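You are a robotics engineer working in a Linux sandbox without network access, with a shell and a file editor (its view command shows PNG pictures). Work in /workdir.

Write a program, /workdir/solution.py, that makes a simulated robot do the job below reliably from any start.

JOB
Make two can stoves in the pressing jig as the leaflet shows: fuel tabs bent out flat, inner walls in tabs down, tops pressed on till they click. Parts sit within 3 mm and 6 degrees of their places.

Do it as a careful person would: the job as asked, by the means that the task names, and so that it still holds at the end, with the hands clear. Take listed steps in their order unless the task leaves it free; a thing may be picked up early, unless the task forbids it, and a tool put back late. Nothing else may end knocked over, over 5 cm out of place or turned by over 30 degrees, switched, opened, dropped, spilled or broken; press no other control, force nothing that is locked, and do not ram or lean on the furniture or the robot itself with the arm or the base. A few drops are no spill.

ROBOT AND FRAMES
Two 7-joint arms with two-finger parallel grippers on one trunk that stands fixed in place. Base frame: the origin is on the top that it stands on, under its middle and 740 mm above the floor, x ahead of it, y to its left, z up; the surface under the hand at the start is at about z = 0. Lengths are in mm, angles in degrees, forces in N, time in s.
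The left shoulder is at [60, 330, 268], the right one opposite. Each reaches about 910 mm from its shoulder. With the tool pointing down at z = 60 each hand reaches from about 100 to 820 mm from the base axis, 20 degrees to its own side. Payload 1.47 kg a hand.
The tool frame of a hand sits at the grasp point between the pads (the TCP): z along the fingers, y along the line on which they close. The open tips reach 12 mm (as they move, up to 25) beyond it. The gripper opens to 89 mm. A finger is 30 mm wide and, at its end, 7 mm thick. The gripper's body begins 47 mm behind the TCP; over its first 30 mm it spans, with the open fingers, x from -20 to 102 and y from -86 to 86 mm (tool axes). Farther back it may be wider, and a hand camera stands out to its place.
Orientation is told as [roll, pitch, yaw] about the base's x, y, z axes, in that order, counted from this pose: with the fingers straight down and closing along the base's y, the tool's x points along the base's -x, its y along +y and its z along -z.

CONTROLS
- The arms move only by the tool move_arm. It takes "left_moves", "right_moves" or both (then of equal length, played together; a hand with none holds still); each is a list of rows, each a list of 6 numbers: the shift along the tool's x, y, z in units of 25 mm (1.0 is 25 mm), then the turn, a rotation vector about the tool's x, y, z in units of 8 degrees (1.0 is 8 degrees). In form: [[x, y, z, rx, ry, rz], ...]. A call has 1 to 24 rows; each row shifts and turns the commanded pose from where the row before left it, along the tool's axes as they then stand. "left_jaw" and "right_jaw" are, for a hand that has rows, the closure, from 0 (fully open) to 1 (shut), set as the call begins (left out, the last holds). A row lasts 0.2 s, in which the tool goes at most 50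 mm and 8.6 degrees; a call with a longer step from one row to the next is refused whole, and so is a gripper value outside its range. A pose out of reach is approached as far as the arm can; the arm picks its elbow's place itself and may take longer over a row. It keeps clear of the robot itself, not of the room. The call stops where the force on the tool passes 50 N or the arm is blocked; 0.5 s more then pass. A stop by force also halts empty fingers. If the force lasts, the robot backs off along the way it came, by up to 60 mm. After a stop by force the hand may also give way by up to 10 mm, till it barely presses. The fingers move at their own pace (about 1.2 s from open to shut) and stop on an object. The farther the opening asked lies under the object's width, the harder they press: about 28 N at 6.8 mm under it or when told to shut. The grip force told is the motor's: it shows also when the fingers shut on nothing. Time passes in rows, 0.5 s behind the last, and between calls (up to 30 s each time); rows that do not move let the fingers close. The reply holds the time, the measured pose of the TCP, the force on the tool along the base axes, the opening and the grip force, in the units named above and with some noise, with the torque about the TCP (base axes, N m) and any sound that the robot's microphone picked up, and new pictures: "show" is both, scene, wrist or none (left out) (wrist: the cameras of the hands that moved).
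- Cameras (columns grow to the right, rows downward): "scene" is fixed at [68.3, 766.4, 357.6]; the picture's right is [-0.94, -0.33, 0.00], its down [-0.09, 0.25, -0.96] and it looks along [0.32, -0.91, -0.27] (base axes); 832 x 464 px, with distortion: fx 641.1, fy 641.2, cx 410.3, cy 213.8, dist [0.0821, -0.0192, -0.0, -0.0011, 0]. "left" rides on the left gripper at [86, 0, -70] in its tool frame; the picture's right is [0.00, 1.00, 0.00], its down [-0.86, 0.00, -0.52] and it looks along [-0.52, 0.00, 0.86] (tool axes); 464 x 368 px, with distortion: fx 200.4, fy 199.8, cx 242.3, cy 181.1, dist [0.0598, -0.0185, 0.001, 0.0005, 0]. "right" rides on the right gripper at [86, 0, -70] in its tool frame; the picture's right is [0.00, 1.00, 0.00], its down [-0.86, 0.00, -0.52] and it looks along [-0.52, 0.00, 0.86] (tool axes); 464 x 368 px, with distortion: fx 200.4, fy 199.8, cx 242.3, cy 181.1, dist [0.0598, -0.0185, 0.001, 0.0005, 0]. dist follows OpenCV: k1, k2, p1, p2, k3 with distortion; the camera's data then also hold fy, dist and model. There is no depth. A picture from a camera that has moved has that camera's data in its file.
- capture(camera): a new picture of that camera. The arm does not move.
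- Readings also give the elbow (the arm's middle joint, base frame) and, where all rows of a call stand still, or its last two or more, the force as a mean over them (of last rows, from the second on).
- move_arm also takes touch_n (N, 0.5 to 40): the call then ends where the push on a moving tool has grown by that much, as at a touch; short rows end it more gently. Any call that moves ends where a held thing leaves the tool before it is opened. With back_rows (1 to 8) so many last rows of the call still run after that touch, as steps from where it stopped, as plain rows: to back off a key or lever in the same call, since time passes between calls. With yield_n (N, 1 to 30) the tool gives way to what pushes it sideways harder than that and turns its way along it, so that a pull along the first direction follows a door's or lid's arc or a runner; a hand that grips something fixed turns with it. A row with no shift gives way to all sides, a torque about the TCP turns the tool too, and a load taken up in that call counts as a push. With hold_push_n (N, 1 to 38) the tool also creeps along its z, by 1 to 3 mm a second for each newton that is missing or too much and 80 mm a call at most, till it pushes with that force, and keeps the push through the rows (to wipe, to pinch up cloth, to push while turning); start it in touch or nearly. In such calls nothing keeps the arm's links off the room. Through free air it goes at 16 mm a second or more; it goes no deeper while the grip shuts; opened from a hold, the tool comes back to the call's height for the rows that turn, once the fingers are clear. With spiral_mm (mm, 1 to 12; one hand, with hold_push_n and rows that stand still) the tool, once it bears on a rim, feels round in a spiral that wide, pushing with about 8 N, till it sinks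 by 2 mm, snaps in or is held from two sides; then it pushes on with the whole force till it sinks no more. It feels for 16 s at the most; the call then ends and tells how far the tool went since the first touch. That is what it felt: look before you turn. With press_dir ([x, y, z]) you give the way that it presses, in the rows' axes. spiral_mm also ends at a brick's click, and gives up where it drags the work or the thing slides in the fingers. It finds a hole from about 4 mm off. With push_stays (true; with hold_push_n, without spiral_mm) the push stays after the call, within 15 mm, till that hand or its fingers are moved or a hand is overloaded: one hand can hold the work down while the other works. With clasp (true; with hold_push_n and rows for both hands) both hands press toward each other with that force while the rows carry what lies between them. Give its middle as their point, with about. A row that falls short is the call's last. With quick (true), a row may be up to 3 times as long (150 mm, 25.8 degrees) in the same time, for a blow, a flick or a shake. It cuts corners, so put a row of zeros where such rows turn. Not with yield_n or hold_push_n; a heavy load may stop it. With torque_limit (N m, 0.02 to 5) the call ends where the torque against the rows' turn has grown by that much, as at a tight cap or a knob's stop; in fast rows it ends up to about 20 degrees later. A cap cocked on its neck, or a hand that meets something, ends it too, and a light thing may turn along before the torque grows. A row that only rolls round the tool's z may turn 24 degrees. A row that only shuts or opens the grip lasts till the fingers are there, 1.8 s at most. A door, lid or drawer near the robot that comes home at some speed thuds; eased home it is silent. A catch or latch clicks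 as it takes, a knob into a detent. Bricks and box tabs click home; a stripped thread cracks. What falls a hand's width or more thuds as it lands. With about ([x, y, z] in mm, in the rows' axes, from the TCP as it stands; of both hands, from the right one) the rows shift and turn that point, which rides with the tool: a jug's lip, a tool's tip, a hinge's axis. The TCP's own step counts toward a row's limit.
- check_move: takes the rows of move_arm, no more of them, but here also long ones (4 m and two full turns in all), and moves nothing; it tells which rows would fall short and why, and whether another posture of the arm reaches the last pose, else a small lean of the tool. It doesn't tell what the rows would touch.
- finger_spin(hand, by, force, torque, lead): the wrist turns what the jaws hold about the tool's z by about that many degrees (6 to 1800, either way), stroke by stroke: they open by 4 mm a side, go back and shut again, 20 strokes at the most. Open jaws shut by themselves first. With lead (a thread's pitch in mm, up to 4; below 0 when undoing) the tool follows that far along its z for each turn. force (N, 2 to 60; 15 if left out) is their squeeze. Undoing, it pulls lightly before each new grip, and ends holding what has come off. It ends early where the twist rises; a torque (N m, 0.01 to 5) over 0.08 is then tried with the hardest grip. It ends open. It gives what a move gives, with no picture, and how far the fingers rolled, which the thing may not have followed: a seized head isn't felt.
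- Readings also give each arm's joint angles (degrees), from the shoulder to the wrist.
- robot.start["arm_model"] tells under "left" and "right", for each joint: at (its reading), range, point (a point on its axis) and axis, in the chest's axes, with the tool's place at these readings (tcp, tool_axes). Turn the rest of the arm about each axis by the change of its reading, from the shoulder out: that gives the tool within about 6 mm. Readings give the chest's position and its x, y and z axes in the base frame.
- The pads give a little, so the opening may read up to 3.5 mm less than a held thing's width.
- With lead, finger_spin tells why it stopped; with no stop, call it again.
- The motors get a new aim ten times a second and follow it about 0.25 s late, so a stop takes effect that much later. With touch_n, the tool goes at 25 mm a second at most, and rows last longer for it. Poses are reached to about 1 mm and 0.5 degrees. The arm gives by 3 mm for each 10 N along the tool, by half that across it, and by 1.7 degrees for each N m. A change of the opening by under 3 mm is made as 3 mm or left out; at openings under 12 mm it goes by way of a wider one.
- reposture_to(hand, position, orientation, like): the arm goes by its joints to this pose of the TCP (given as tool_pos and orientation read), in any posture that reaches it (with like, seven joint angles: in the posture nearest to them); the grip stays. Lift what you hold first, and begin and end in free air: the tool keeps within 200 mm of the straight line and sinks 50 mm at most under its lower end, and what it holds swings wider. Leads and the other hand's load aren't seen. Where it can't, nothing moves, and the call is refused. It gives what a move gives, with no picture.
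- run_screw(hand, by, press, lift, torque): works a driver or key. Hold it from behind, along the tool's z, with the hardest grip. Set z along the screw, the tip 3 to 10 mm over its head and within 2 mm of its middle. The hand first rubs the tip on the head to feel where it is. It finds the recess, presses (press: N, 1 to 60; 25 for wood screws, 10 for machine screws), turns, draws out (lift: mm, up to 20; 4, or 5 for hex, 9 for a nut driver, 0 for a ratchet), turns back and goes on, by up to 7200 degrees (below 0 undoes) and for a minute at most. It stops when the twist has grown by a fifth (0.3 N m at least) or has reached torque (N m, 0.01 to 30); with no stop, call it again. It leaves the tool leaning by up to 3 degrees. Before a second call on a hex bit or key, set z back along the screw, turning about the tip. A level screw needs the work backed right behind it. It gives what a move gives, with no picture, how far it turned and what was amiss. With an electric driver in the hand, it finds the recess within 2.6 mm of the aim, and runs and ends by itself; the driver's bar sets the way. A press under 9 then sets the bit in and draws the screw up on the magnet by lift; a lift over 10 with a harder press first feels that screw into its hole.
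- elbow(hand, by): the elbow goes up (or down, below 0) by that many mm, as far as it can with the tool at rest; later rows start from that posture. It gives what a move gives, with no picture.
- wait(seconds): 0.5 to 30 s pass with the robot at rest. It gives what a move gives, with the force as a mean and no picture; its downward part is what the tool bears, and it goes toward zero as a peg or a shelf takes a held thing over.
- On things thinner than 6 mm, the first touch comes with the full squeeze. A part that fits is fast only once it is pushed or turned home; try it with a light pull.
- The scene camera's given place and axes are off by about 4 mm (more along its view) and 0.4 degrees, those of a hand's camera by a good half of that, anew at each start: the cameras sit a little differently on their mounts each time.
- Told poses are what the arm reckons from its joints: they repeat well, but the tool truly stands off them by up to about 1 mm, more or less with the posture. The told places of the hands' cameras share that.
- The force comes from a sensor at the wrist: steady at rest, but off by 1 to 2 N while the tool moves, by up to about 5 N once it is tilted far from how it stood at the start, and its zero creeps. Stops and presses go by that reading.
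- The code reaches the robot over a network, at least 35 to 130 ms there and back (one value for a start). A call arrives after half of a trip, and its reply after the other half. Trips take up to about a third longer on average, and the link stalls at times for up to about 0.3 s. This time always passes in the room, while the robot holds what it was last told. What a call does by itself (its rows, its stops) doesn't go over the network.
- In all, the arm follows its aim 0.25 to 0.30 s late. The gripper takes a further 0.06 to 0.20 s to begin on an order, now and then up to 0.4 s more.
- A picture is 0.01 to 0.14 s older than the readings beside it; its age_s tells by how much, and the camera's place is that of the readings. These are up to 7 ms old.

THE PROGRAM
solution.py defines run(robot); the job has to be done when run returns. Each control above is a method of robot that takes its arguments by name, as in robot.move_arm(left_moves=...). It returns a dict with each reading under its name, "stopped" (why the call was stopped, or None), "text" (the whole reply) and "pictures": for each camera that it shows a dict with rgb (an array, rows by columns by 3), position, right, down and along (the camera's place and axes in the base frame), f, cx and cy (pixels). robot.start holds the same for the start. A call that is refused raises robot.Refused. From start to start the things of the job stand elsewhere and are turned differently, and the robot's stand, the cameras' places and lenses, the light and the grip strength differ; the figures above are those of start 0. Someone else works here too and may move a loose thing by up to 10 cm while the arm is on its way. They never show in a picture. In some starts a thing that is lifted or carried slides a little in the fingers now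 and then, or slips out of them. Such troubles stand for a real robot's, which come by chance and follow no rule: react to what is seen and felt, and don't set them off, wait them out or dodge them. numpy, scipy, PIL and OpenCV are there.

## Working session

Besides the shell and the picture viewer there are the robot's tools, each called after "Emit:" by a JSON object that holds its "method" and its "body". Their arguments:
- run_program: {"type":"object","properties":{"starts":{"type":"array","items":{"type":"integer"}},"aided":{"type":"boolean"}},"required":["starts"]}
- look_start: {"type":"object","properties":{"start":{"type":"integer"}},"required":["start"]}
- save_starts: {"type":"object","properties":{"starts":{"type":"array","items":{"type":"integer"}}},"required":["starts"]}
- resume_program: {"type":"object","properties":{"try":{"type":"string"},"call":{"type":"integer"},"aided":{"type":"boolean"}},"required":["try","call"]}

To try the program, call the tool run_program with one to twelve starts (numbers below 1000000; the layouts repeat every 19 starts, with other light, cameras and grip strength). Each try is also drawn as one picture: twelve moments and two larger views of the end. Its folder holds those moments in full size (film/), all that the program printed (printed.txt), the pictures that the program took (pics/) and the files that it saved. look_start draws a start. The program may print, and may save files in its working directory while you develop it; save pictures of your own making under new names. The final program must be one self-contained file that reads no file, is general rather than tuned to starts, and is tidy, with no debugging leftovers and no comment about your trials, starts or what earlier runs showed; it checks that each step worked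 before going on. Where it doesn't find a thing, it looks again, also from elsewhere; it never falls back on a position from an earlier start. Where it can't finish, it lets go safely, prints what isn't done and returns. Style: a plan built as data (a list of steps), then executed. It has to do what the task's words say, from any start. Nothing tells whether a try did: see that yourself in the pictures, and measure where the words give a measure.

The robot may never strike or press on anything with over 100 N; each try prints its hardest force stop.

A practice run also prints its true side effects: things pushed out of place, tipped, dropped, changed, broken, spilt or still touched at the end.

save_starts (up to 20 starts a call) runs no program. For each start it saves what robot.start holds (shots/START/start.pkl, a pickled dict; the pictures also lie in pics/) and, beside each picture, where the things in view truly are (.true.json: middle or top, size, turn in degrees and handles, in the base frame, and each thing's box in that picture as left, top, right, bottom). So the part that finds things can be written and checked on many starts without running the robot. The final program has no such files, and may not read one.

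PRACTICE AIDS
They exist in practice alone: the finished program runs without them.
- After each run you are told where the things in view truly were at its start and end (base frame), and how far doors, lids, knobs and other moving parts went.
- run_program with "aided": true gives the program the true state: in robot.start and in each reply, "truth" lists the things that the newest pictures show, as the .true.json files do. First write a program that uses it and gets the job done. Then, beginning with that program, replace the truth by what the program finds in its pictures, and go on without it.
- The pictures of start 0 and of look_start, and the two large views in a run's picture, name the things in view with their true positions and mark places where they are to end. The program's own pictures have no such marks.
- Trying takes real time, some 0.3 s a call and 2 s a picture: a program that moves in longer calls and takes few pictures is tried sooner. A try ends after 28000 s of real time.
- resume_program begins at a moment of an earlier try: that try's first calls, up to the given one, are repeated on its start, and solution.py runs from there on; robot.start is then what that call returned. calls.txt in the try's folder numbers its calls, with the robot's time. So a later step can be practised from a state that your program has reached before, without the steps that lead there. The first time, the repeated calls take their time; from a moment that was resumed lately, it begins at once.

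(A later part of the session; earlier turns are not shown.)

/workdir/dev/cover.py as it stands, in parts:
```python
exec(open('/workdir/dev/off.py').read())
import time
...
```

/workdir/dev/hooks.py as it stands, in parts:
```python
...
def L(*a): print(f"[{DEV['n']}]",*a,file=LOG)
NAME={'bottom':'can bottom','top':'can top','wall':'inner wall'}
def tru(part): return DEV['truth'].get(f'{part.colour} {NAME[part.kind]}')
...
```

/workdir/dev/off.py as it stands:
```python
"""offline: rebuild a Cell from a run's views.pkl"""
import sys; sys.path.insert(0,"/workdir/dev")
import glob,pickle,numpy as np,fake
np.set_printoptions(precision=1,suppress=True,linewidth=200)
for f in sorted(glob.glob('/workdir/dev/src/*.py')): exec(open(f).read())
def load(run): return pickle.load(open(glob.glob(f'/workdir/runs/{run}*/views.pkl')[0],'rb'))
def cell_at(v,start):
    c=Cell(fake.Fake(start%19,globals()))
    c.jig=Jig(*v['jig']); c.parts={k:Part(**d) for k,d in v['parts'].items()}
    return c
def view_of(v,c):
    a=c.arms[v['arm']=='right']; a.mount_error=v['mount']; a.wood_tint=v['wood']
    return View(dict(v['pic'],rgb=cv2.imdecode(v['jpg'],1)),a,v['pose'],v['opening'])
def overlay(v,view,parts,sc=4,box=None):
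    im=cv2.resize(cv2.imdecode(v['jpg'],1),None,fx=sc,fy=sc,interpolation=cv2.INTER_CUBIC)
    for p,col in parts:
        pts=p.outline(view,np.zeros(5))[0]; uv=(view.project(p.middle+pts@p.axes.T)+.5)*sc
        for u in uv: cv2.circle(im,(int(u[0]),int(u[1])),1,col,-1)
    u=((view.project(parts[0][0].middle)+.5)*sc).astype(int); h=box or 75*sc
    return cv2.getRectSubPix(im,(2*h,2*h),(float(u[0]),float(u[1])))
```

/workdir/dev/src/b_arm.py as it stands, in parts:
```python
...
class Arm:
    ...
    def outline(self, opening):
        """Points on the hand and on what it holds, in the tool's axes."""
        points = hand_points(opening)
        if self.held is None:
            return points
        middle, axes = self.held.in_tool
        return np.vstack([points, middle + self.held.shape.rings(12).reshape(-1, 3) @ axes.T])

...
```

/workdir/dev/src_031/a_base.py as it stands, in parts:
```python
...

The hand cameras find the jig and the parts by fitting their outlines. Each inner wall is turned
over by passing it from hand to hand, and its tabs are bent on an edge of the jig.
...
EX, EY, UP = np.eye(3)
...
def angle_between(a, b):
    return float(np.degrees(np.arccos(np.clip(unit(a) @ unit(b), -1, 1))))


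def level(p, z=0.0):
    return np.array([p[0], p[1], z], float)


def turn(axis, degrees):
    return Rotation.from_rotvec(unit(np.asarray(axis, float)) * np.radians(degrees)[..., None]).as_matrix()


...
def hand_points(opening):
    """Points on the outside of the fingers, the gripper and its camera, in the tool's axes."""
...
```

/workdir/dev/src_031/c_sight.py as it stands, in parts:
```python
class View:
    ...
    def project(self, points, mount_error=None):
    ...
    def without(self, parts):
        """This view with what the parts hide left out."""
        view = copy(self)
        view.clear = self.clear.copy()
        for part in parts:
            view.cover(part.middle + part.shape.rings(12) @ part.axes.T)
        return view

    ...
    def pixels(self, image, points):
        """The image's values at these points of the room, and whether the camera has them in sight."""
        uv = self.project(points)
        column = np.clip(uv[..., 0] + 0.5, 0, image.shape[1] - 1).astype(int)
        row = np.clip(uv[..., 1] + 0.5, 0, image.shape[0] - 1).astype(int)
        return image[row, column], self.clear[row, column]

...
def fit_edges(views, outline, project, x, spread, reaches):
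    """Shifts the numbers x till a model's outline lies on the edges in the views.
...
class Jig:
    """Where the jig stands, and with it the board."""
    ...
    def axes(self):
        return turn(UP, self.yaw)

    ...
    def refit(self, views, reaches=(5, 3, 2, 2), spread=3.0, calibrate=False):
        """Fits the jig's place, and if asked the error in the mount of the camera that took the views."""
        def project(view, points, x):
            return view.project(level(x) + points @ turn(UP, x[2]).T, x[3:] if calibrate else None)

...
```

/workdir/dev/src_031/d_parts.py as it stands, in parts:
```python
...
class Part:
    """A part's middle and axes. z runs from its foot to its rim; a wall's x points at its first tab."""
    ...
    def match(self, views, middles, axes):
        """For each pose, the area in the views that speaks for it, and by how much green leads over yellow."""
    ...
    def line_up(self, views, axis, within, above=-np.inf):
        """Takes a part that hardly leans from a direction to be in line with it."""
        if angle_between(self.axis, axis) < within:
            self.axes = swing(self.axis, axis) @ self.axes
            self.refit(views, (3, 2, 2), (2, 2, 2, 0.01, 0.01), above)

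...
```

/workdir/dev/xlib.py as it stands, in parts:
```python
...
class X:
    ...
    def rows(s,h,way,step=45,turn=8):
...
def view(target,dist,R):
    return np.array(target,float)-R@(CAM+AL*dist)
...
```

View /tmp/leaf.png

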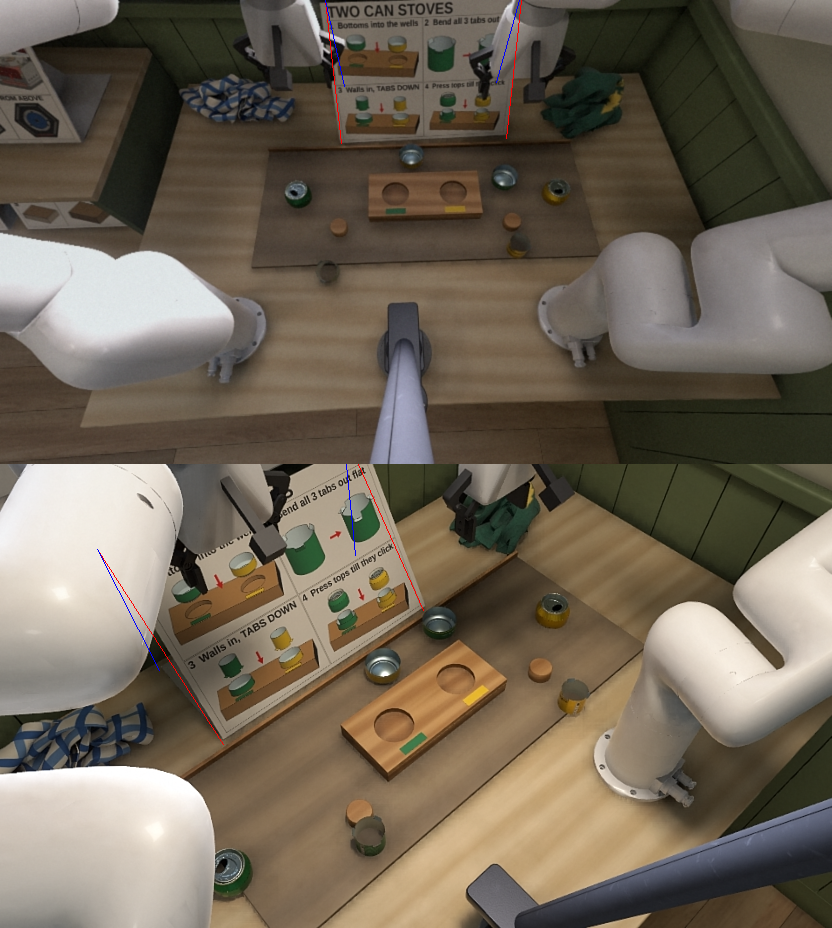

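```bash
cd /workdir/runs && ctx(){ echo "#### $1 @ $2"; awk -v a=$(($2-$3)) -v b=$(($2+$4)) '{n=substr($1,2,length($1)-2)+0} n>=a&&n<=b' 032_start$1/log.txt | grep -v nudge | cut -c1-${5:-190}; }; ctx 7 195 12 2; grep jig 032_start7/log.txt | head -8; ctx 15 821 22 24; ctx 11 1297 8 25; ctx 12 1150 215 330
```

```text
#### 7 @ 195
[186]   refit 1 found 0.99 green bottom at [ 432.2 -251.7   22.4] tilt 0.1 | err [ 0.2  0.3 -0.6] true tilt 0
[190] hold right green bottom 59.6 rpy [ -0.  -0. 150.] [-0.1  0.  21.3] [ 17.    4.3  -5.  147.8   0.5  27.8  41.6]
[195] pic with green bottom at [335.3  11.3  91.5] tilt 0.2 | err [ 0.3  0.3 -0.5] true tilt 0
[195]   refit 1 found 0.98 green bottom at [334.7  11.   91. ] tilt 0.5 | err [-0.3 -0.  -1. ] true tilt 0
[195] jig False 1 right shift [0. 0.] err [0.1 1. ] yaw -0.02 
[195] TROUBLE the jig is no longer where it was
[0] ===== find the jig and the parts 0.0
[37] jig True 4 right shift [2.4 1.3] err [-0.6  0.3] yaw -0.04 [ 2.3 -1.   0.2  0.   0.   0. ]
[55] jig True 4 left shift [0.8 0.8] err [0.1 1. ] yaw -0.02 [-0.3 -2.2 -5.6  0.2  0.  -0. ]
[195] jig False 1 right shift [0. 0.] err [0.1 1. ] yaw -0.02 
[195] TROUBLE the jig is no longer where it was
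[251] jig True 4 right shift [-1.6 -2.7] err [-0.6  0.3] yaw 0.00 [ 2.1 -0.6  0.1  0.1  0.   0. ]
[269] jig True 4 left shift [0.7 0.7] err [0.2 1. ] yaw 0.03 [-0.6 -2.2 -5.8  0.2  0.1 -0. ]
[350] jig True 1 right shift [-0.7 -0.9] err [-0.6  0.1] yaw -0.05 
#### 15 @ 821
[804]   refit 3 found 0.78 green wall at [ 389.7 -258.3   27.4] tilt 178.9 | err [-1.3 -1.3  0.4] true tilt 180 az err 1 tabs [87.8, 92.8, 87.7]
[804] measure True green wall at [ 389.6 -258.1   27.4] tilt 180.0 | err [-1.4 -1.1  0.4] true tilt 180 az err -2 tabs [87.8, 92.8, 87.7]
[804] ===== turn the yellow wall tabs down 1181.9
[817]   refit 3 found 0.53 yellow wall at [ 220.7 -242.8   28.1] tilt 0.5 | err [-1.3 -0.8  1.1] true tilt 0 az err 1 tabs [25.0, 25.0, 25.0]
[817] measure True yellow wall at [ 220.7 -242.8   28.3] tilt 0.0 | err [-1.3 -0.8  1.3] true tilt 0 az err 1 tabs [25.0, 25.0, 25.0]
[821]   refit 1 found 0.51 yellow wall at [ 225.8 -244.2   28. ] tilt 0.1 | err [ 3.8 -2.2  1. ] true tilt 0 az err 1 tabs [25.0, 25.0, 25.0]
[821] TROUBLE the yellow wall is no longer where it was
[822] ===== turn the yellow wall tabs down 1212.6
[835]   refit 3 found 0.53 yellow wall at [ 220.7 -242.6   27.9] tilt 1.3 | err [-1.3 -0.6  0.9] true tilt 0 az err 1 tabs [25.0, 25.0, 25.0]
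[835] measure True yellow wall at [ 220.6 -242.6   27.8] tilt 0.0 | err [-1.4 -0.6  0.8] true tilt 0 az err 1 tabs [25.0, 25.0, 25.0]
[839]   refit 1 found 0.58 yellow wall at [ 221.8 -243.9   27.9] tilt 0.0 | err [-0.2 -1.9  0.9] true tilt 0 az err 1 tabs [25.0, 25.0, 25.0]
[844] hold right yellow wall 42.3 rpy [  0.   30.  118.7] [ 7.4  0.  27.5] [ 55.2 -22.3   5.6 174.2 -31.4  49.2 146.5]
#### 11 @ 1297
[1290]   refit 3 found 0.70 yellow top at [ 315.  -235.5   26.1] tilt 1.1 | err [-0.  -0.5 -0.9] true tilt 0
[1290] measure True yellow top at [ 314.9 -235.5   26. ] tilt 0.0 | err [-0.1 -0.5 -1. ] true tilt 0
[1294]   refit 1 found 0.87 yellow top at [ 314.8 -235.5   26.2] tilt 0.1 | err [-0.2 -0.5 -0.8] true tilt 0
[1296] STOP move_arm stopped in row 5 (right hand): the force on the tool changed by as much as was asked; the commanded pose now lies on the row's line, as far along as the tool got [88.5, 
[1297] TROUBLE the fingers met something on their way to the yellow top
[1298] ===== put the yellow top on 1856.4
[1312]   refit 3 found 0.81 yellow top at [ 315.  -235.5   26.1] tilt 0.7 | err [-0.  -0.5 -0.9] true tilt 0
[1312] measure True yellow top at [ 314.9 -235.5   26. ] tilt 0.0 | err [-0.1 -0.5 -1. ] true tilt 0
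[1316]   refit 1 found 0.82 yellow top at [ 315.  -235.6   26.1] tilt 0.1 | err [-0.  -0.6 -0.9] true tilt 0
[1321] hold right yellow top 56.0 rpy [  0.  -0. -30.] [ 0.6 -0.  17.5] [  20.9  -14.4   -0.8  168.6   -0.6   26.  -129.3]
#### 12 @ 1150
[943]   refit 3 found 0.64 yellow wall at [390.  253.1  26. ] tilt 178.7 | err [ 2.  -0.9 -1. ] true tilt 180 az err 2 tabs [25.0, 87.5, 87.9]
[943] measure True yellow wall at [390.  253.1  25.8] tilt 180.0 | err [ 2.  -0.9 -1.2] true tilt 180 az err 2 tabs [25.0, 87.5, 87.9]
[943] ===== bend tab 3 of the yellow wall flat 1241.5
[947]   refit 1 found 0.81 yellow wall at [388.4 253.   25.9] tilt 180.0 | err [ 0.4 -1.  -1.1] true tilt 180 az err 2 tabs [25.0, 87.5, 87.9]
[950] hold left yellow wall 42.4 rpy [ -0.    0.  164.6] [ 0.1 -0.  16.9] [ 11.   -2.    2.2 155.8   0.6  26.2  -2.7]
[955] pic with yellow wall at [407.4  43.5  90.1] tilt 152.0 | err [-1.6 -2.5 -3.9] true tilt 152 az err 9 tabs [25.0, 87.5, 87.9]
[955]   refit 1 found 0.63 yellow wall at [410.5  44.3  93.8] tilt 150.7 | err [ 1.5 -1.7 -0.2] true tilt 152 az err 8 tabs [25.0, 87.5, 87.9]
[955] SLID [ 1.   0.  -4.8] 0.0deg yellow wall at [409.7  44.6  94.4] tilt 152.0 | err [ 0.7 -1.4  0.4] true tilt 152 az err 9 tabs [25.0, 87.5, 87.9]
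[955] jig True 1 left shift [-2.7  0.3] err [ 1.8 -1. ] yaw -0.07 
[962] rim 1.5
[985] over 1.9
[992] rim -0.1
[1012] press_tab over -0.1 rim -0.1 depth 2.6
[1018] rim -0.1
[1038] press_tab over -0.1 rim -0.1 depth 2.6
[1045] rim -0.2
[1069] press_tab over -0.1 rim -0.2 depth 2.7
[1075] rim -0.2
[1080] pic with yellow wall at [404.   44.   89.9] tilt 151.8 | err [ 0.  -2.  -0.1] true tilt 152 az err 9 tabs [59.4, 87.5, 87.9]
[1080]   refit 1 found 0.78 yellow wall at [405.2  44.7  90. ] tilt 152.5 | err [ 1.2 -1.3  0. ] true tilt 152 az err 9 tabs [59.4, 87.5, 87.9]
[1080] jig True 1 left shift [-4.2  0.4] err [ 1.5 -1.6] yaw 0.22 
[1086] rim 0.7
[1090] over 2.8
[1097] rim 0.2
[1117] press_tab over 0.8 rim 0.2 depth 3.7
[1124] rim 0.2
[1147] press_tab over 0.8 rim 0.2 depth 3.9
[1154] rim 0.3
[1178] press_tab over 0.8 rim 0.3 depth 4.4
[1184] rim 0.6
[1189] pic with yellow wall at [400.1  44.5  89.7] tilt 151.9 | err [ 0.1 -9.5  0.7] true tilt 152 az err 8 tabs [79.2, 87.5, 87.9]
[1189]   refit 1 found 0.28 yellow wall at [399.4  45.7  90.5] tilt 151.5 | err [-0.6 -8.3  1.5] true tilt 152 az err 9 tabs [79.2, 87.5, 87.9]
[1189] jig True 1 left shift [-4.2  0. ] err [ 1.3 -1.6] yaw 0.54 
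[1194] rim 1.7
[1200] over 2.4
[1205] rim 0.7
[1229] press_tab over 0.7 rim 0.7 depth 4.8
[1236] rim 0.6
[1260] press_tab over 0.7 rim 0.6 depth 5.2
[1267] rim 0.7
[1293] press_tab over 0.7 rim 0.7 depth 5.2
[1298] rim 0.9
[1299] TROUBLE a tab of the yellow wall does not go flat
[1304] pic with yellow wall at [364.5 254.9  52. ] tilt 179.8 | err [ 9.5 -9.1  1. ] true tilt 180 az err 2 tabs [86.8, 87.5, 87.9]
[1304]   refit 1 found 0.29 yellow wall at [362.7 257.1  50.7] tilt 178.4 | err [ 7.7 -6.9 -0.3] true tilt 180 az err 2 tabs [86.8, 87.5, 87.9]
[1307] held over [363.8 255.6  32.5] last seen [354.0, 264.0, 31.0]
[1312] ===== bend tab 3 of the yellow wall flat 1670.1
[1325]   refit 3 found 0.60 yellow wall at [356.7 263.7  26. ] tilt 178.9 | err [ 1.7 -0.3 -1. ] true tilt 180 az err 2 tabs [86.8, 87.5, 87.9]
[1325] measure True yellow wall at [356.7 263.7  25.9] tilt 180.0 | err [ 1.7 -0.3 -1.1] true tilt 180 az err 2 tabs [86.8, 87.5, 87.9]
[1329]   refit 1 found 0.71 yellow wall at [357.  263.2  26.1] tilt 180.0 | err [ 2.  -0.8 -0.9] true tilt 180 az err 2 tabs [86.8, 87.5, 87.9]
[1333] hold left yellow wall 42.4 rpy [  0.    0.  -44.6] [ 0.  -0.  16.8] [ 12.3  -8.1   0.3 162.7   0.3  25.2 147.6]
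[1338] pic with yellow wall at [395.6  45.5  89.9] tilt 152.1 | err [-0.4 -1.5 -0.1] true tilt 152 az err 8 tabs [86.8, 87.5, 87.9]
[1338]   refit 1 found 0.76 yellow wall at [396.8  45.7  90.5] tilt 152.7 | err [ 0.8 -1.3  0.5] true tilt 152 az err 8 tabs [86.8, 87.5, 87.9]
[1338] jig False 1 left shift [0. 0.] err [ 8.3 -1.6] yaw 0.54 
[1338] TROUBLE the jig is no longer where it was
[1343] pic with yellow wall at [364.4 254.6  52.2] tilt 179.9 | err [ 0.4 -1.4 -0.8] true tilt 180 az err 2 tabs [86.8, 87.5, 87.9]
[1343]   refit 1 found 0.88 yellow wall at [365.6 254.8  52.8] tilt 179.8 | err [ 1.6 -1.2 -0.2] true tilt 180 az err 2 tabs [86.8, 87.5, 87.9]
[1344] held over [364.2 254.7  31.9] last seen [363.0, 255.0, 32.0]
[1351] SURVEY
[1394] jig True 4 right shift [0.1 2.9] err [0.1 0.9] yaw 0.78 [ 0.5  0.4 -0.3  0.2 -0.1  0. ]
[1414] jig True 4 left shift [ 0.8 -1.5] err [ 1.  -0.7] yaw 1.02 [ 2.2 -0.5  3.6 -0.1 -0.3  0.1]
[1414] ===== bend tab 3 of the yellow wall flat 1802.9
[1428]   refit 3 found 0.75 yellow wall at [365.5 255.2  26.7] tilt 179.6 | err [ 1.5  0.2 -0.3] true tilt 180 az err 2 tabs [86.8, 87.5, 87.9]
[1428] measure True yellow wall at [365.5 255.2  26.7] tilt 180.0 | err [ 1.5  0.2 -0.3] true tilt 180 az err -1 tabs [86.8, 87.5, 87.9]
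[1432]   refit 1 found 0.72 yellow wall at [365.4 255.5  26.8] tilt 179.9 | err [ 1.4  0.5 -0.2] true tilt 180 az err -1 tabs [86.8, 87.5, 87.9]
[1436] hold left yellow wall 42.4 rpy [ 0.  -0.  57.3] [ 0.1  0.  17. ] [  12.8   -6.4    1.   160.7    0.2   25.6 -109. ]
[1441] pic with yellow wall at [388.5  47.3  90.1] tilt 152.0 | err [-1.5  4.3 -2.9] true tilt 152 az err 5 tabs [86.8, 87.5, 87.9]
[1441]   refit 1 found 0.59 yellow wall at [389.7  44.3  93.2] tilt 151.4 | err [-0.3  1.3  0.2] true tilt 152 az err 5 tabs [86.8, 87.5, 87.9]
[1441] SLID [ 3.8  0.  -4.1] 0.0deg yellow wall at [390.5  43.5  93.7] tilt 152.0 | err [0.5 0.5 0.7] true tilt 152 az err 5 tabs [86.8, 87.5, 87.9]
[1441] jig True 1 left shift [-0.9  0.8] err [0.  0.1] yaw 0.94 
[1445] rim 2.3
[1465] over 2.4
[1470] rim 0.3
```

```bash
cd /workdir/dev
cat > /tmp/t6.py <<'E'
exec(open('/workdir/dev/off.py').read())
NAME={'bottom':'can bottom','top':'can top','wall':'inner wall'}
lows=[];rows=[]
for st in (2,7,9,11,12,13,15,18):
    V=load(f'032_start{st}'); c=cell_at(V[-1],st)
    for v in V:
        if not v['held']:
            if v['opening']>85: lows.append((v['pose'][0]+hand_points(89)@v['pose'][1].T)[:,2].min())
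            continue
        col,kind=v['held'].split(); nm=f'{col} {NAME[kind]}'
        if nm not in v['fresh']: continue
        t=v['truth'][nm]; part=Part(**v['parts'][col,kind]); view=view_of(v,c)
        if np.linalg.norm(part.middle-t['centre'])>30: continue
        a=replace(part); fa=a.refit([view],(7,5,3,2),(3,3,3,4,4))
        b=replace(part); fb=b.refit([view],(7,5,3,2,2),(3,3,3,.01,.01))
        d=replace(b); fd=d.refit([view],(3,2,2),(2,2,2,4,4))
        e=replace(a); e.line_up([view],part.axis,4.5)
        tl=lambda p:angle_between(p.axis,UP)-t['tilt']
        rows.append((st,v['n'],kind,np.linalg.norm(part.middle-t['centre']),tl(part),fa,np.linalg.norm(e.middle-t['centre']),angle_between(a.axis,part.axis),fb,np.linalg.norm(b.middle-t['centre']),fd,angle_between(d.axis,part.axis)))
print('lowest',np.histogram(lows,[0,30,40,52,60,80,120,500]))
print('st n kind | prior err, tilt err | free: found err(after line_up) tilt | fixed: found err | then free: found tilt')
for r in rows:
    if r[3]>3.5 or r[7]>3.5 or r[6]>2.5 or r[9]>2.5 or abs(r[4])>2.5 or min(r[5],r[8])<.5: print(*r[:3],' '.join(f'{x:6.2f}' for x in r[3:]))
A=np.array([r[3:] for r in rows]); print(len(A),'mean err free',A[:,3].mean(),'fixed',A[:,6].mean(),'max gain by free',np.sort(A[:,2]-A[:,5])[-6:].round(2).tolist())
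E
python3 /tmp/t6.py
```

```text
lowest (array([131, 138, 157, 106, 253, 194, 148]), array([  0,  30,  40,  52,  60,  80, 120, 500]))
st n kind | prior err, tilt err | free: found err(after line_up) tilt | fixed: found err | then free: found tilt
2 787 wall   0.86  -0.10   0.83   2.58   0.35   0.93   2.45   0.93   0.38
7 414 bottom   0.82   0.20   0.94   2.96   1.49   0.87   2.18   0.96   1.50
7 585 wall   4.57   1.90   0.82   0.36   2.20   0.56   0.18   0.88   2.30
7 869 wall   5.50  -0.00   0.62   1.76   1.03   0.60   2.73   0.68   0.97
7 1187 wall   3.52   1.86   0.80   0.96   2.16   0.67   4.02   0.67   0.77
7 1312 top   5.06   0.20   0.84   1.28   2.57   0.69   1.32   0.92   2.33
9 324 wall   6.07  -0.18   0.51   2.29   8.64   0.26   4.16   0.90   0.45
9 813 wall   1.35  -0.10   0.64   1.13   1.85   0.45   0.95   0.64   1.80
9 908 wall   4.24  -0.10   0.88   0.83   3.18   0.59   0.43   0.88   3.29
9 967 wall   0.43   4.00   0.88   0.43   3.24   0.68   0.45   0.88   3.20
11 351 wall   4.54   0.76   0.49   2.36   8.25   0.88   0.54   0.88   0.23
11 749 wall   4.12  -0.00   0.76   3.00   1.46   0.69   2.35   0.71   1.26
11 813 wall   2.87   1.86   0.85   3.47   1.70   0.71   3.43   0.80   1.71
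11 847 wall   2.02  -0.00   0.83   3.19   0.40   0.81   3.12   0.83   0.33
11 940 wall   1.64   0.30   0.86   3.09   0.53   0.86   3.05   0.86   0.48
11 1008 wall   5.36   0.78   0.90   3.49   0.87   0.90   3.63   0.87   0.80
11 1187 top   5.66  -0.74   0.88   3.54   0.94   0.90   3.36   0.88   0.76
12 320 wall   4.81   2.89   0.92   0.88   2.60   0.70   1.12   0.90   2.50
12 466 wall   4.55  -0.00   0.85   1.52   0.70   0.88   1.27   0.87   0.68
12 592 wall   4.70   0.10   0.85   0.40   1.33   0.57   0.64   0.82   1.31
12 856 wall   0.92   0.00   0.76   2.90   1.00   0.69   2.38   0.73   0.58
12 955 wall   4.87  -0.00   0.63   1.90   2.25   0.55   2.35   0.80   2.88
12 1189 wall   9.57  -0.10   0.28   8.50   2.01   0.20   8.62   0.27   2.22
12 1304 wall  13.16  -0.22   0.29  10.01   1.36   0.32  10.28   0.27   0.24
12 1441 wall   5.36   0.00   0.59   1.02   0.60   0.59   1.06   0.63   0.10
12 1615 wall   1.07  -0.10   0.62   4.35   2.02   0.62   1.89   0.65   0.68
15 590 wall   1.95   0.78   0.86   2.52   0.22   0.83   2.37   0.81   0.23
15 783 wall   2.29   0.90   0.85   2.69   0.36   0.85   2.61   0.85   0.38
15 988 wall   1.32   0.10   0.74   2.84   0.36   0.79   2.74   0.79   0.36
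15 1052 wall   2.50  -0.14   0.79   2.89   0.42   0.83   2.82   0.77   0.46
15 1088 wall   1.76   0.10   0.83   2.75   0.49   0.78   2.71   0.83   0.51
15 1449 top   0.90   0.10   0.69   1.72   3.96   0.83   2.06   0.84   0.64
18 1330 top   1.53   0.14   0.89   2.85   0.51   0.92   2.71   0.96   0.57
163 mean err free 1.5479113651231375 fixed 1.4939697615282626 max gain by free [0.22, 0.26, 0.26, 0.27, 0.28, 0.3]
```

```bash
cd /workdir/dev && cat > /tmp/t7.py <<'E'
exec(open('/workdir/dev/off.py').read())
V=load('032_start7'); v=[v for v in V if v['n']==195][0]; c=cell_at(v,7); view=view_of(v,c); w=view.without(c.parts.values())
im=cv2.resize(cv2.imdecode(v['jpg'],1)[...,::-1],None,fx=2,fy=2,interpolation=cv2.INTER_CUBIC).copy()
pts=c.jig.outline(w)[0]; P=c.jig.middle+pts@c.jig.axes.T; uv=w.project(P); seen=w.pixels(w.classes,P)[1]
for u,s in zip(uv,seen): cv2.circle(im,(int(u[0]*2+1),int(u[1]*2+1)),1,(0,255,255) if s else (255,0,0),-1)
cv2.imwrite('/tmp/j.png',im)
for st in (2,7,9,10,11,12,13,14,15,16,18):
  V=load(f'032_start{st}'); out=[]; c0=cell_at(V[-1],st)
  for v in V:
    if v['held'] and np.linalg.norm((v['parts'][tuple(v['held'].split())]['middle']-v['jig'][0])[:2])<100:
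        c0.jig=Jig(*v['jig']); c0.parts={k:Part(**d) for k,d in v['parts'].items()}; w=view_of(v,c0).without(c0.parts.values()); j=c0.jig
        x,f,_=fit_edges([w],lambda view,x:j.outline(view),lambda view,p,x:view.project(level(x)+p@turn(UP,x[2]).T),[*j.middle[:2],j.yaw],[1.5,1.5,.75],(5,3,2,2)); out.append(round(float(f),2))
  print(st,out)
E
python3 /tmp/t7.py
```

```text
2 [0.96, 0.91, 0.86, 0.88, 0.88, 0.83, 0.88, 0.86, 1.0, 0.85, 0.82, 0.93]
7 [0.49, 0.97, 0.99, 0.95, 0.88, 0.93, 0.86, 0.97, 0.92, 0.97, 1.0, 0.81, 0.96]
9 [0.86, 0.87, 0.96, 0.93, 0.93, 0.88, 0.79, 0.82, 1.0, 0.93, 1.0, 0.94]
10 [0.98, 1.0, 0.98, 0.93, 0.97, 0.88, 0.94, 0.84, 1.0, 0.98, 0.8, 0.9]
11 [0.97, 1.0, 0.9, 0.96, 0.8, 0.83, 0.86, 0.79, 0.96, 0.97, 0.84, 0.96]
12 [0.95, 1.0, 0.88, 0.88, 0.78, 0.79, 0.86, 0.82, 0.79, 0.69, 0.65, 0.6, 1.0, 1.0, 0.99, 1.0]
13 [0.91, 0.99, 0.95, 0.93, 0.93, 0.75, 0.89, 0.87, 0.97, 1.0, 0.84, 0.95]
14 [0.89, 0.92, 0.9, 0.87, 0.9, 0.9, 0.79, 0.77, 0.96, 0.91, 1.0, 0.93]
15 [0.95, 0.94, 0.96, 0.84, 0.91, 0.77, 0.84, 0.84, 0.98, 0.97, 0.82, 0.96]
16 [0.91, 0.86, 0.94, 0.91, 0.91, 0.89, 0.97, 0.81, 0.97, 0.89, 0.99, 0.91]
18 [0.93, 1.0, 0.9, 0.91, 0.88, 0.84, 0.85, 0.78, 0.95, 1.0, 0.99, 0.96]
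```

View /tmp/j.png

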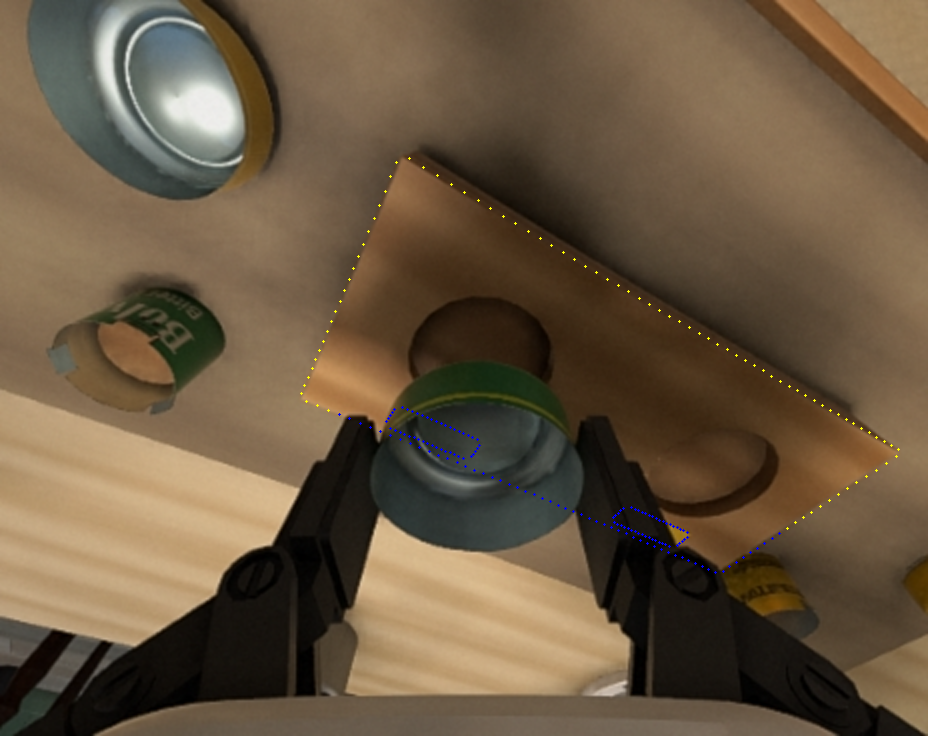

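```bash
cd /workdir/dev && cat > /tmp/t8.py <<'E'
exec(open('/workdir/dev/off.py').read())
import re
NAME={'bottom':'can bottom','top':'can top','wall':'inner wall'}
rows=[];tri=[]
for st in (2,7,9,10,11,12,13,14,15,16,18):
    V=load(f'032_start{st}'); c=cell_at(V[-1],st)
    low={v['n']:(v['pose'][0]+hand_points(89)@v['pose'][1].T)[:,2].min() for v in V}
    ns=sorted(low)
    for l in open(f'/workdir/runs/032_start{st}/log.txt'):
        m=re.match(r'\[(\d+)\] measure True \w+ (\w+) at \[(.*?)\].*err \[(.*?)\]',l)
        if m and 'STALE' not in l:
            k=[n for n in ns if n<=int(m[1])][-3:]; e=np.array(m[4].split(),float)
            if float(m[3].split()[2])<35: tri.append((sum(low[n]<52 for n in k),np.linalg.norm(e[:2]),abs(e[2])))
    if st not in (7,9,11,12,15): continue
    for v in V:
        if not v['held']: continue
        col,kind=v['held'].split(); nm=f'{col} {NAME[kind]}'
        if nm not in v['fresh']: continue
        t=v['truth'][nm]; part=Part(**v['parts'][col,kind]); view=view_of(v,c)
        if np.linalg.norm(part.middle-t['centre'])>30: continue
        fits=[]
        for reaches,tilt in (((7,5,3),4),((7,5,3,2),.01),((14,10,7,5,3),.01)):
            s=replace(part); s.refit([view],reaches,(4,4,4,tilt,tilt)); fits.append((s.refit([view],(3,2,2),(2,2,2,3,3)),s))
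        f,s=max(fits,key=lambda f:f[0]); tl=angle_between(s.axis,part.axis); s.line_up([view],part.axis,4.5)
        rows.append((st,v['n'],kind,np.linalg.norm(part.middle-t['centre']),*[f[0] for f in fits],tl,np.linalg.norm(s.middle-t['centre'])))
T=np.array(tri)
for k in range(4): print('low views',k,(T[:,0]==k).sum(),T[T[:,0]==k,1:].mean(0).round(2).tolist(),T[T[:,0]==k,1:].max(0))
for r in rows:
    if r[3]>3.5 or r[7]>3.5 or r[8]>3 or max(r[4:7])<.7: print(*r[:3],' '.join(f'{x:6.2f}' for x in r[3:]))
print(len(rows),np.mean([r[8] for r in rows]))
E
python3 /tmp/t8.py
```

```text
low views 0 21 [0.89, 0.45] [1.8 1.1]
low views 1 51 [2.01, 0.44] [62.5  1.4]
low views 2 67 [0.87, 0.38] [2.6 1.1]
low views 3 42 [0.66, 0.45] [2.  1.3]
7 414 bottom   0.82   0.91   0.89   0.89   1.99   3.03
7 585 wall   4.57   0.88   0.85   0.85   2.35   0.60
7 869 wall   5.50   0.63   0.63   0.63   0.92   0.39
7 1187 wall   3.52   0.83   0.78   0.81   2.37   1.12
7 1312 top   5.06   0.92   0.94   0.94   2.22   1.27
9 324 wall   6.07   0.60   0.30   0.90   0.54   0.47
9 421 wall   0.56   0.62   0.62   0.65   0.40   0.89
9 519 wall   0.40   0.64   0.60   0.62   0.72   1.12
9 616 wall   0.89   0.66   0.67   0.67   0.51   0.77
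9 813 wall   1.35   0.64   0.62   0.66   1.81   1.23
9 908 wall   4.24   0.86   0.86   0.86   3.44   1.19
9 1016 wall   0.37   0.63   0.67   0.64   0.48   1.04
11 351 wall   4.54   0.76   0.88   0.88   0.24   0.58
11 749 wall   4.12   0.78   0.78   0.78   1.81   3.44
11 813 wall   2.87   0.85   0.83   0.85   1.82   3.60
11 847 wall   2.02   0.83   0.83   0.83   0.44   3.22
11 940 wall   1.64   0.86   0.86   0.86   0.54   3.10
11 1008 wall   5.36   0.90   0.90   0.87   0.91   3.55
11 1119 wall   0.85   0.67   0.60   0.61   3.26   5.78
11 1187 top   5.66   0.88   0.88   0.88   0.82   3.59
12 320 wall   4.81   0.90   0.90   0.90   2.87   0.81
12 466 wall   4.55   0.87   0.87   0.87   0.70   1.67
12 592 wall   4.70   0.82   0.82   0.82   1.38   0.64
12 856 wall   0.92   0.69   0.69   0.68   1.30   3.29
12 955 wall   4.87   0.61   0.76   0.76   2.89   1.87
12 1189 wall   9.57   0.35   0.24   0.84   0.64   1.91
12 1304 wall  13.16   0.27   0.29   0.91   0.36   2.20
12 1441 wall   5.36   0.61   0.61   0.59   0.09   1.29
12 1615 wall   1.07   0.65   0.69   0.65   0.66   2.00
15 528 wall   1.46   0.67   0.67   0.67   0.14   2.33
15 719 wall   1.46   0.69   0.69   0.69   0.34   2.07
15 894 wall   0.68   0.62   0.67   0.64   0.73   0.91
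105 1.5290740038373232
```

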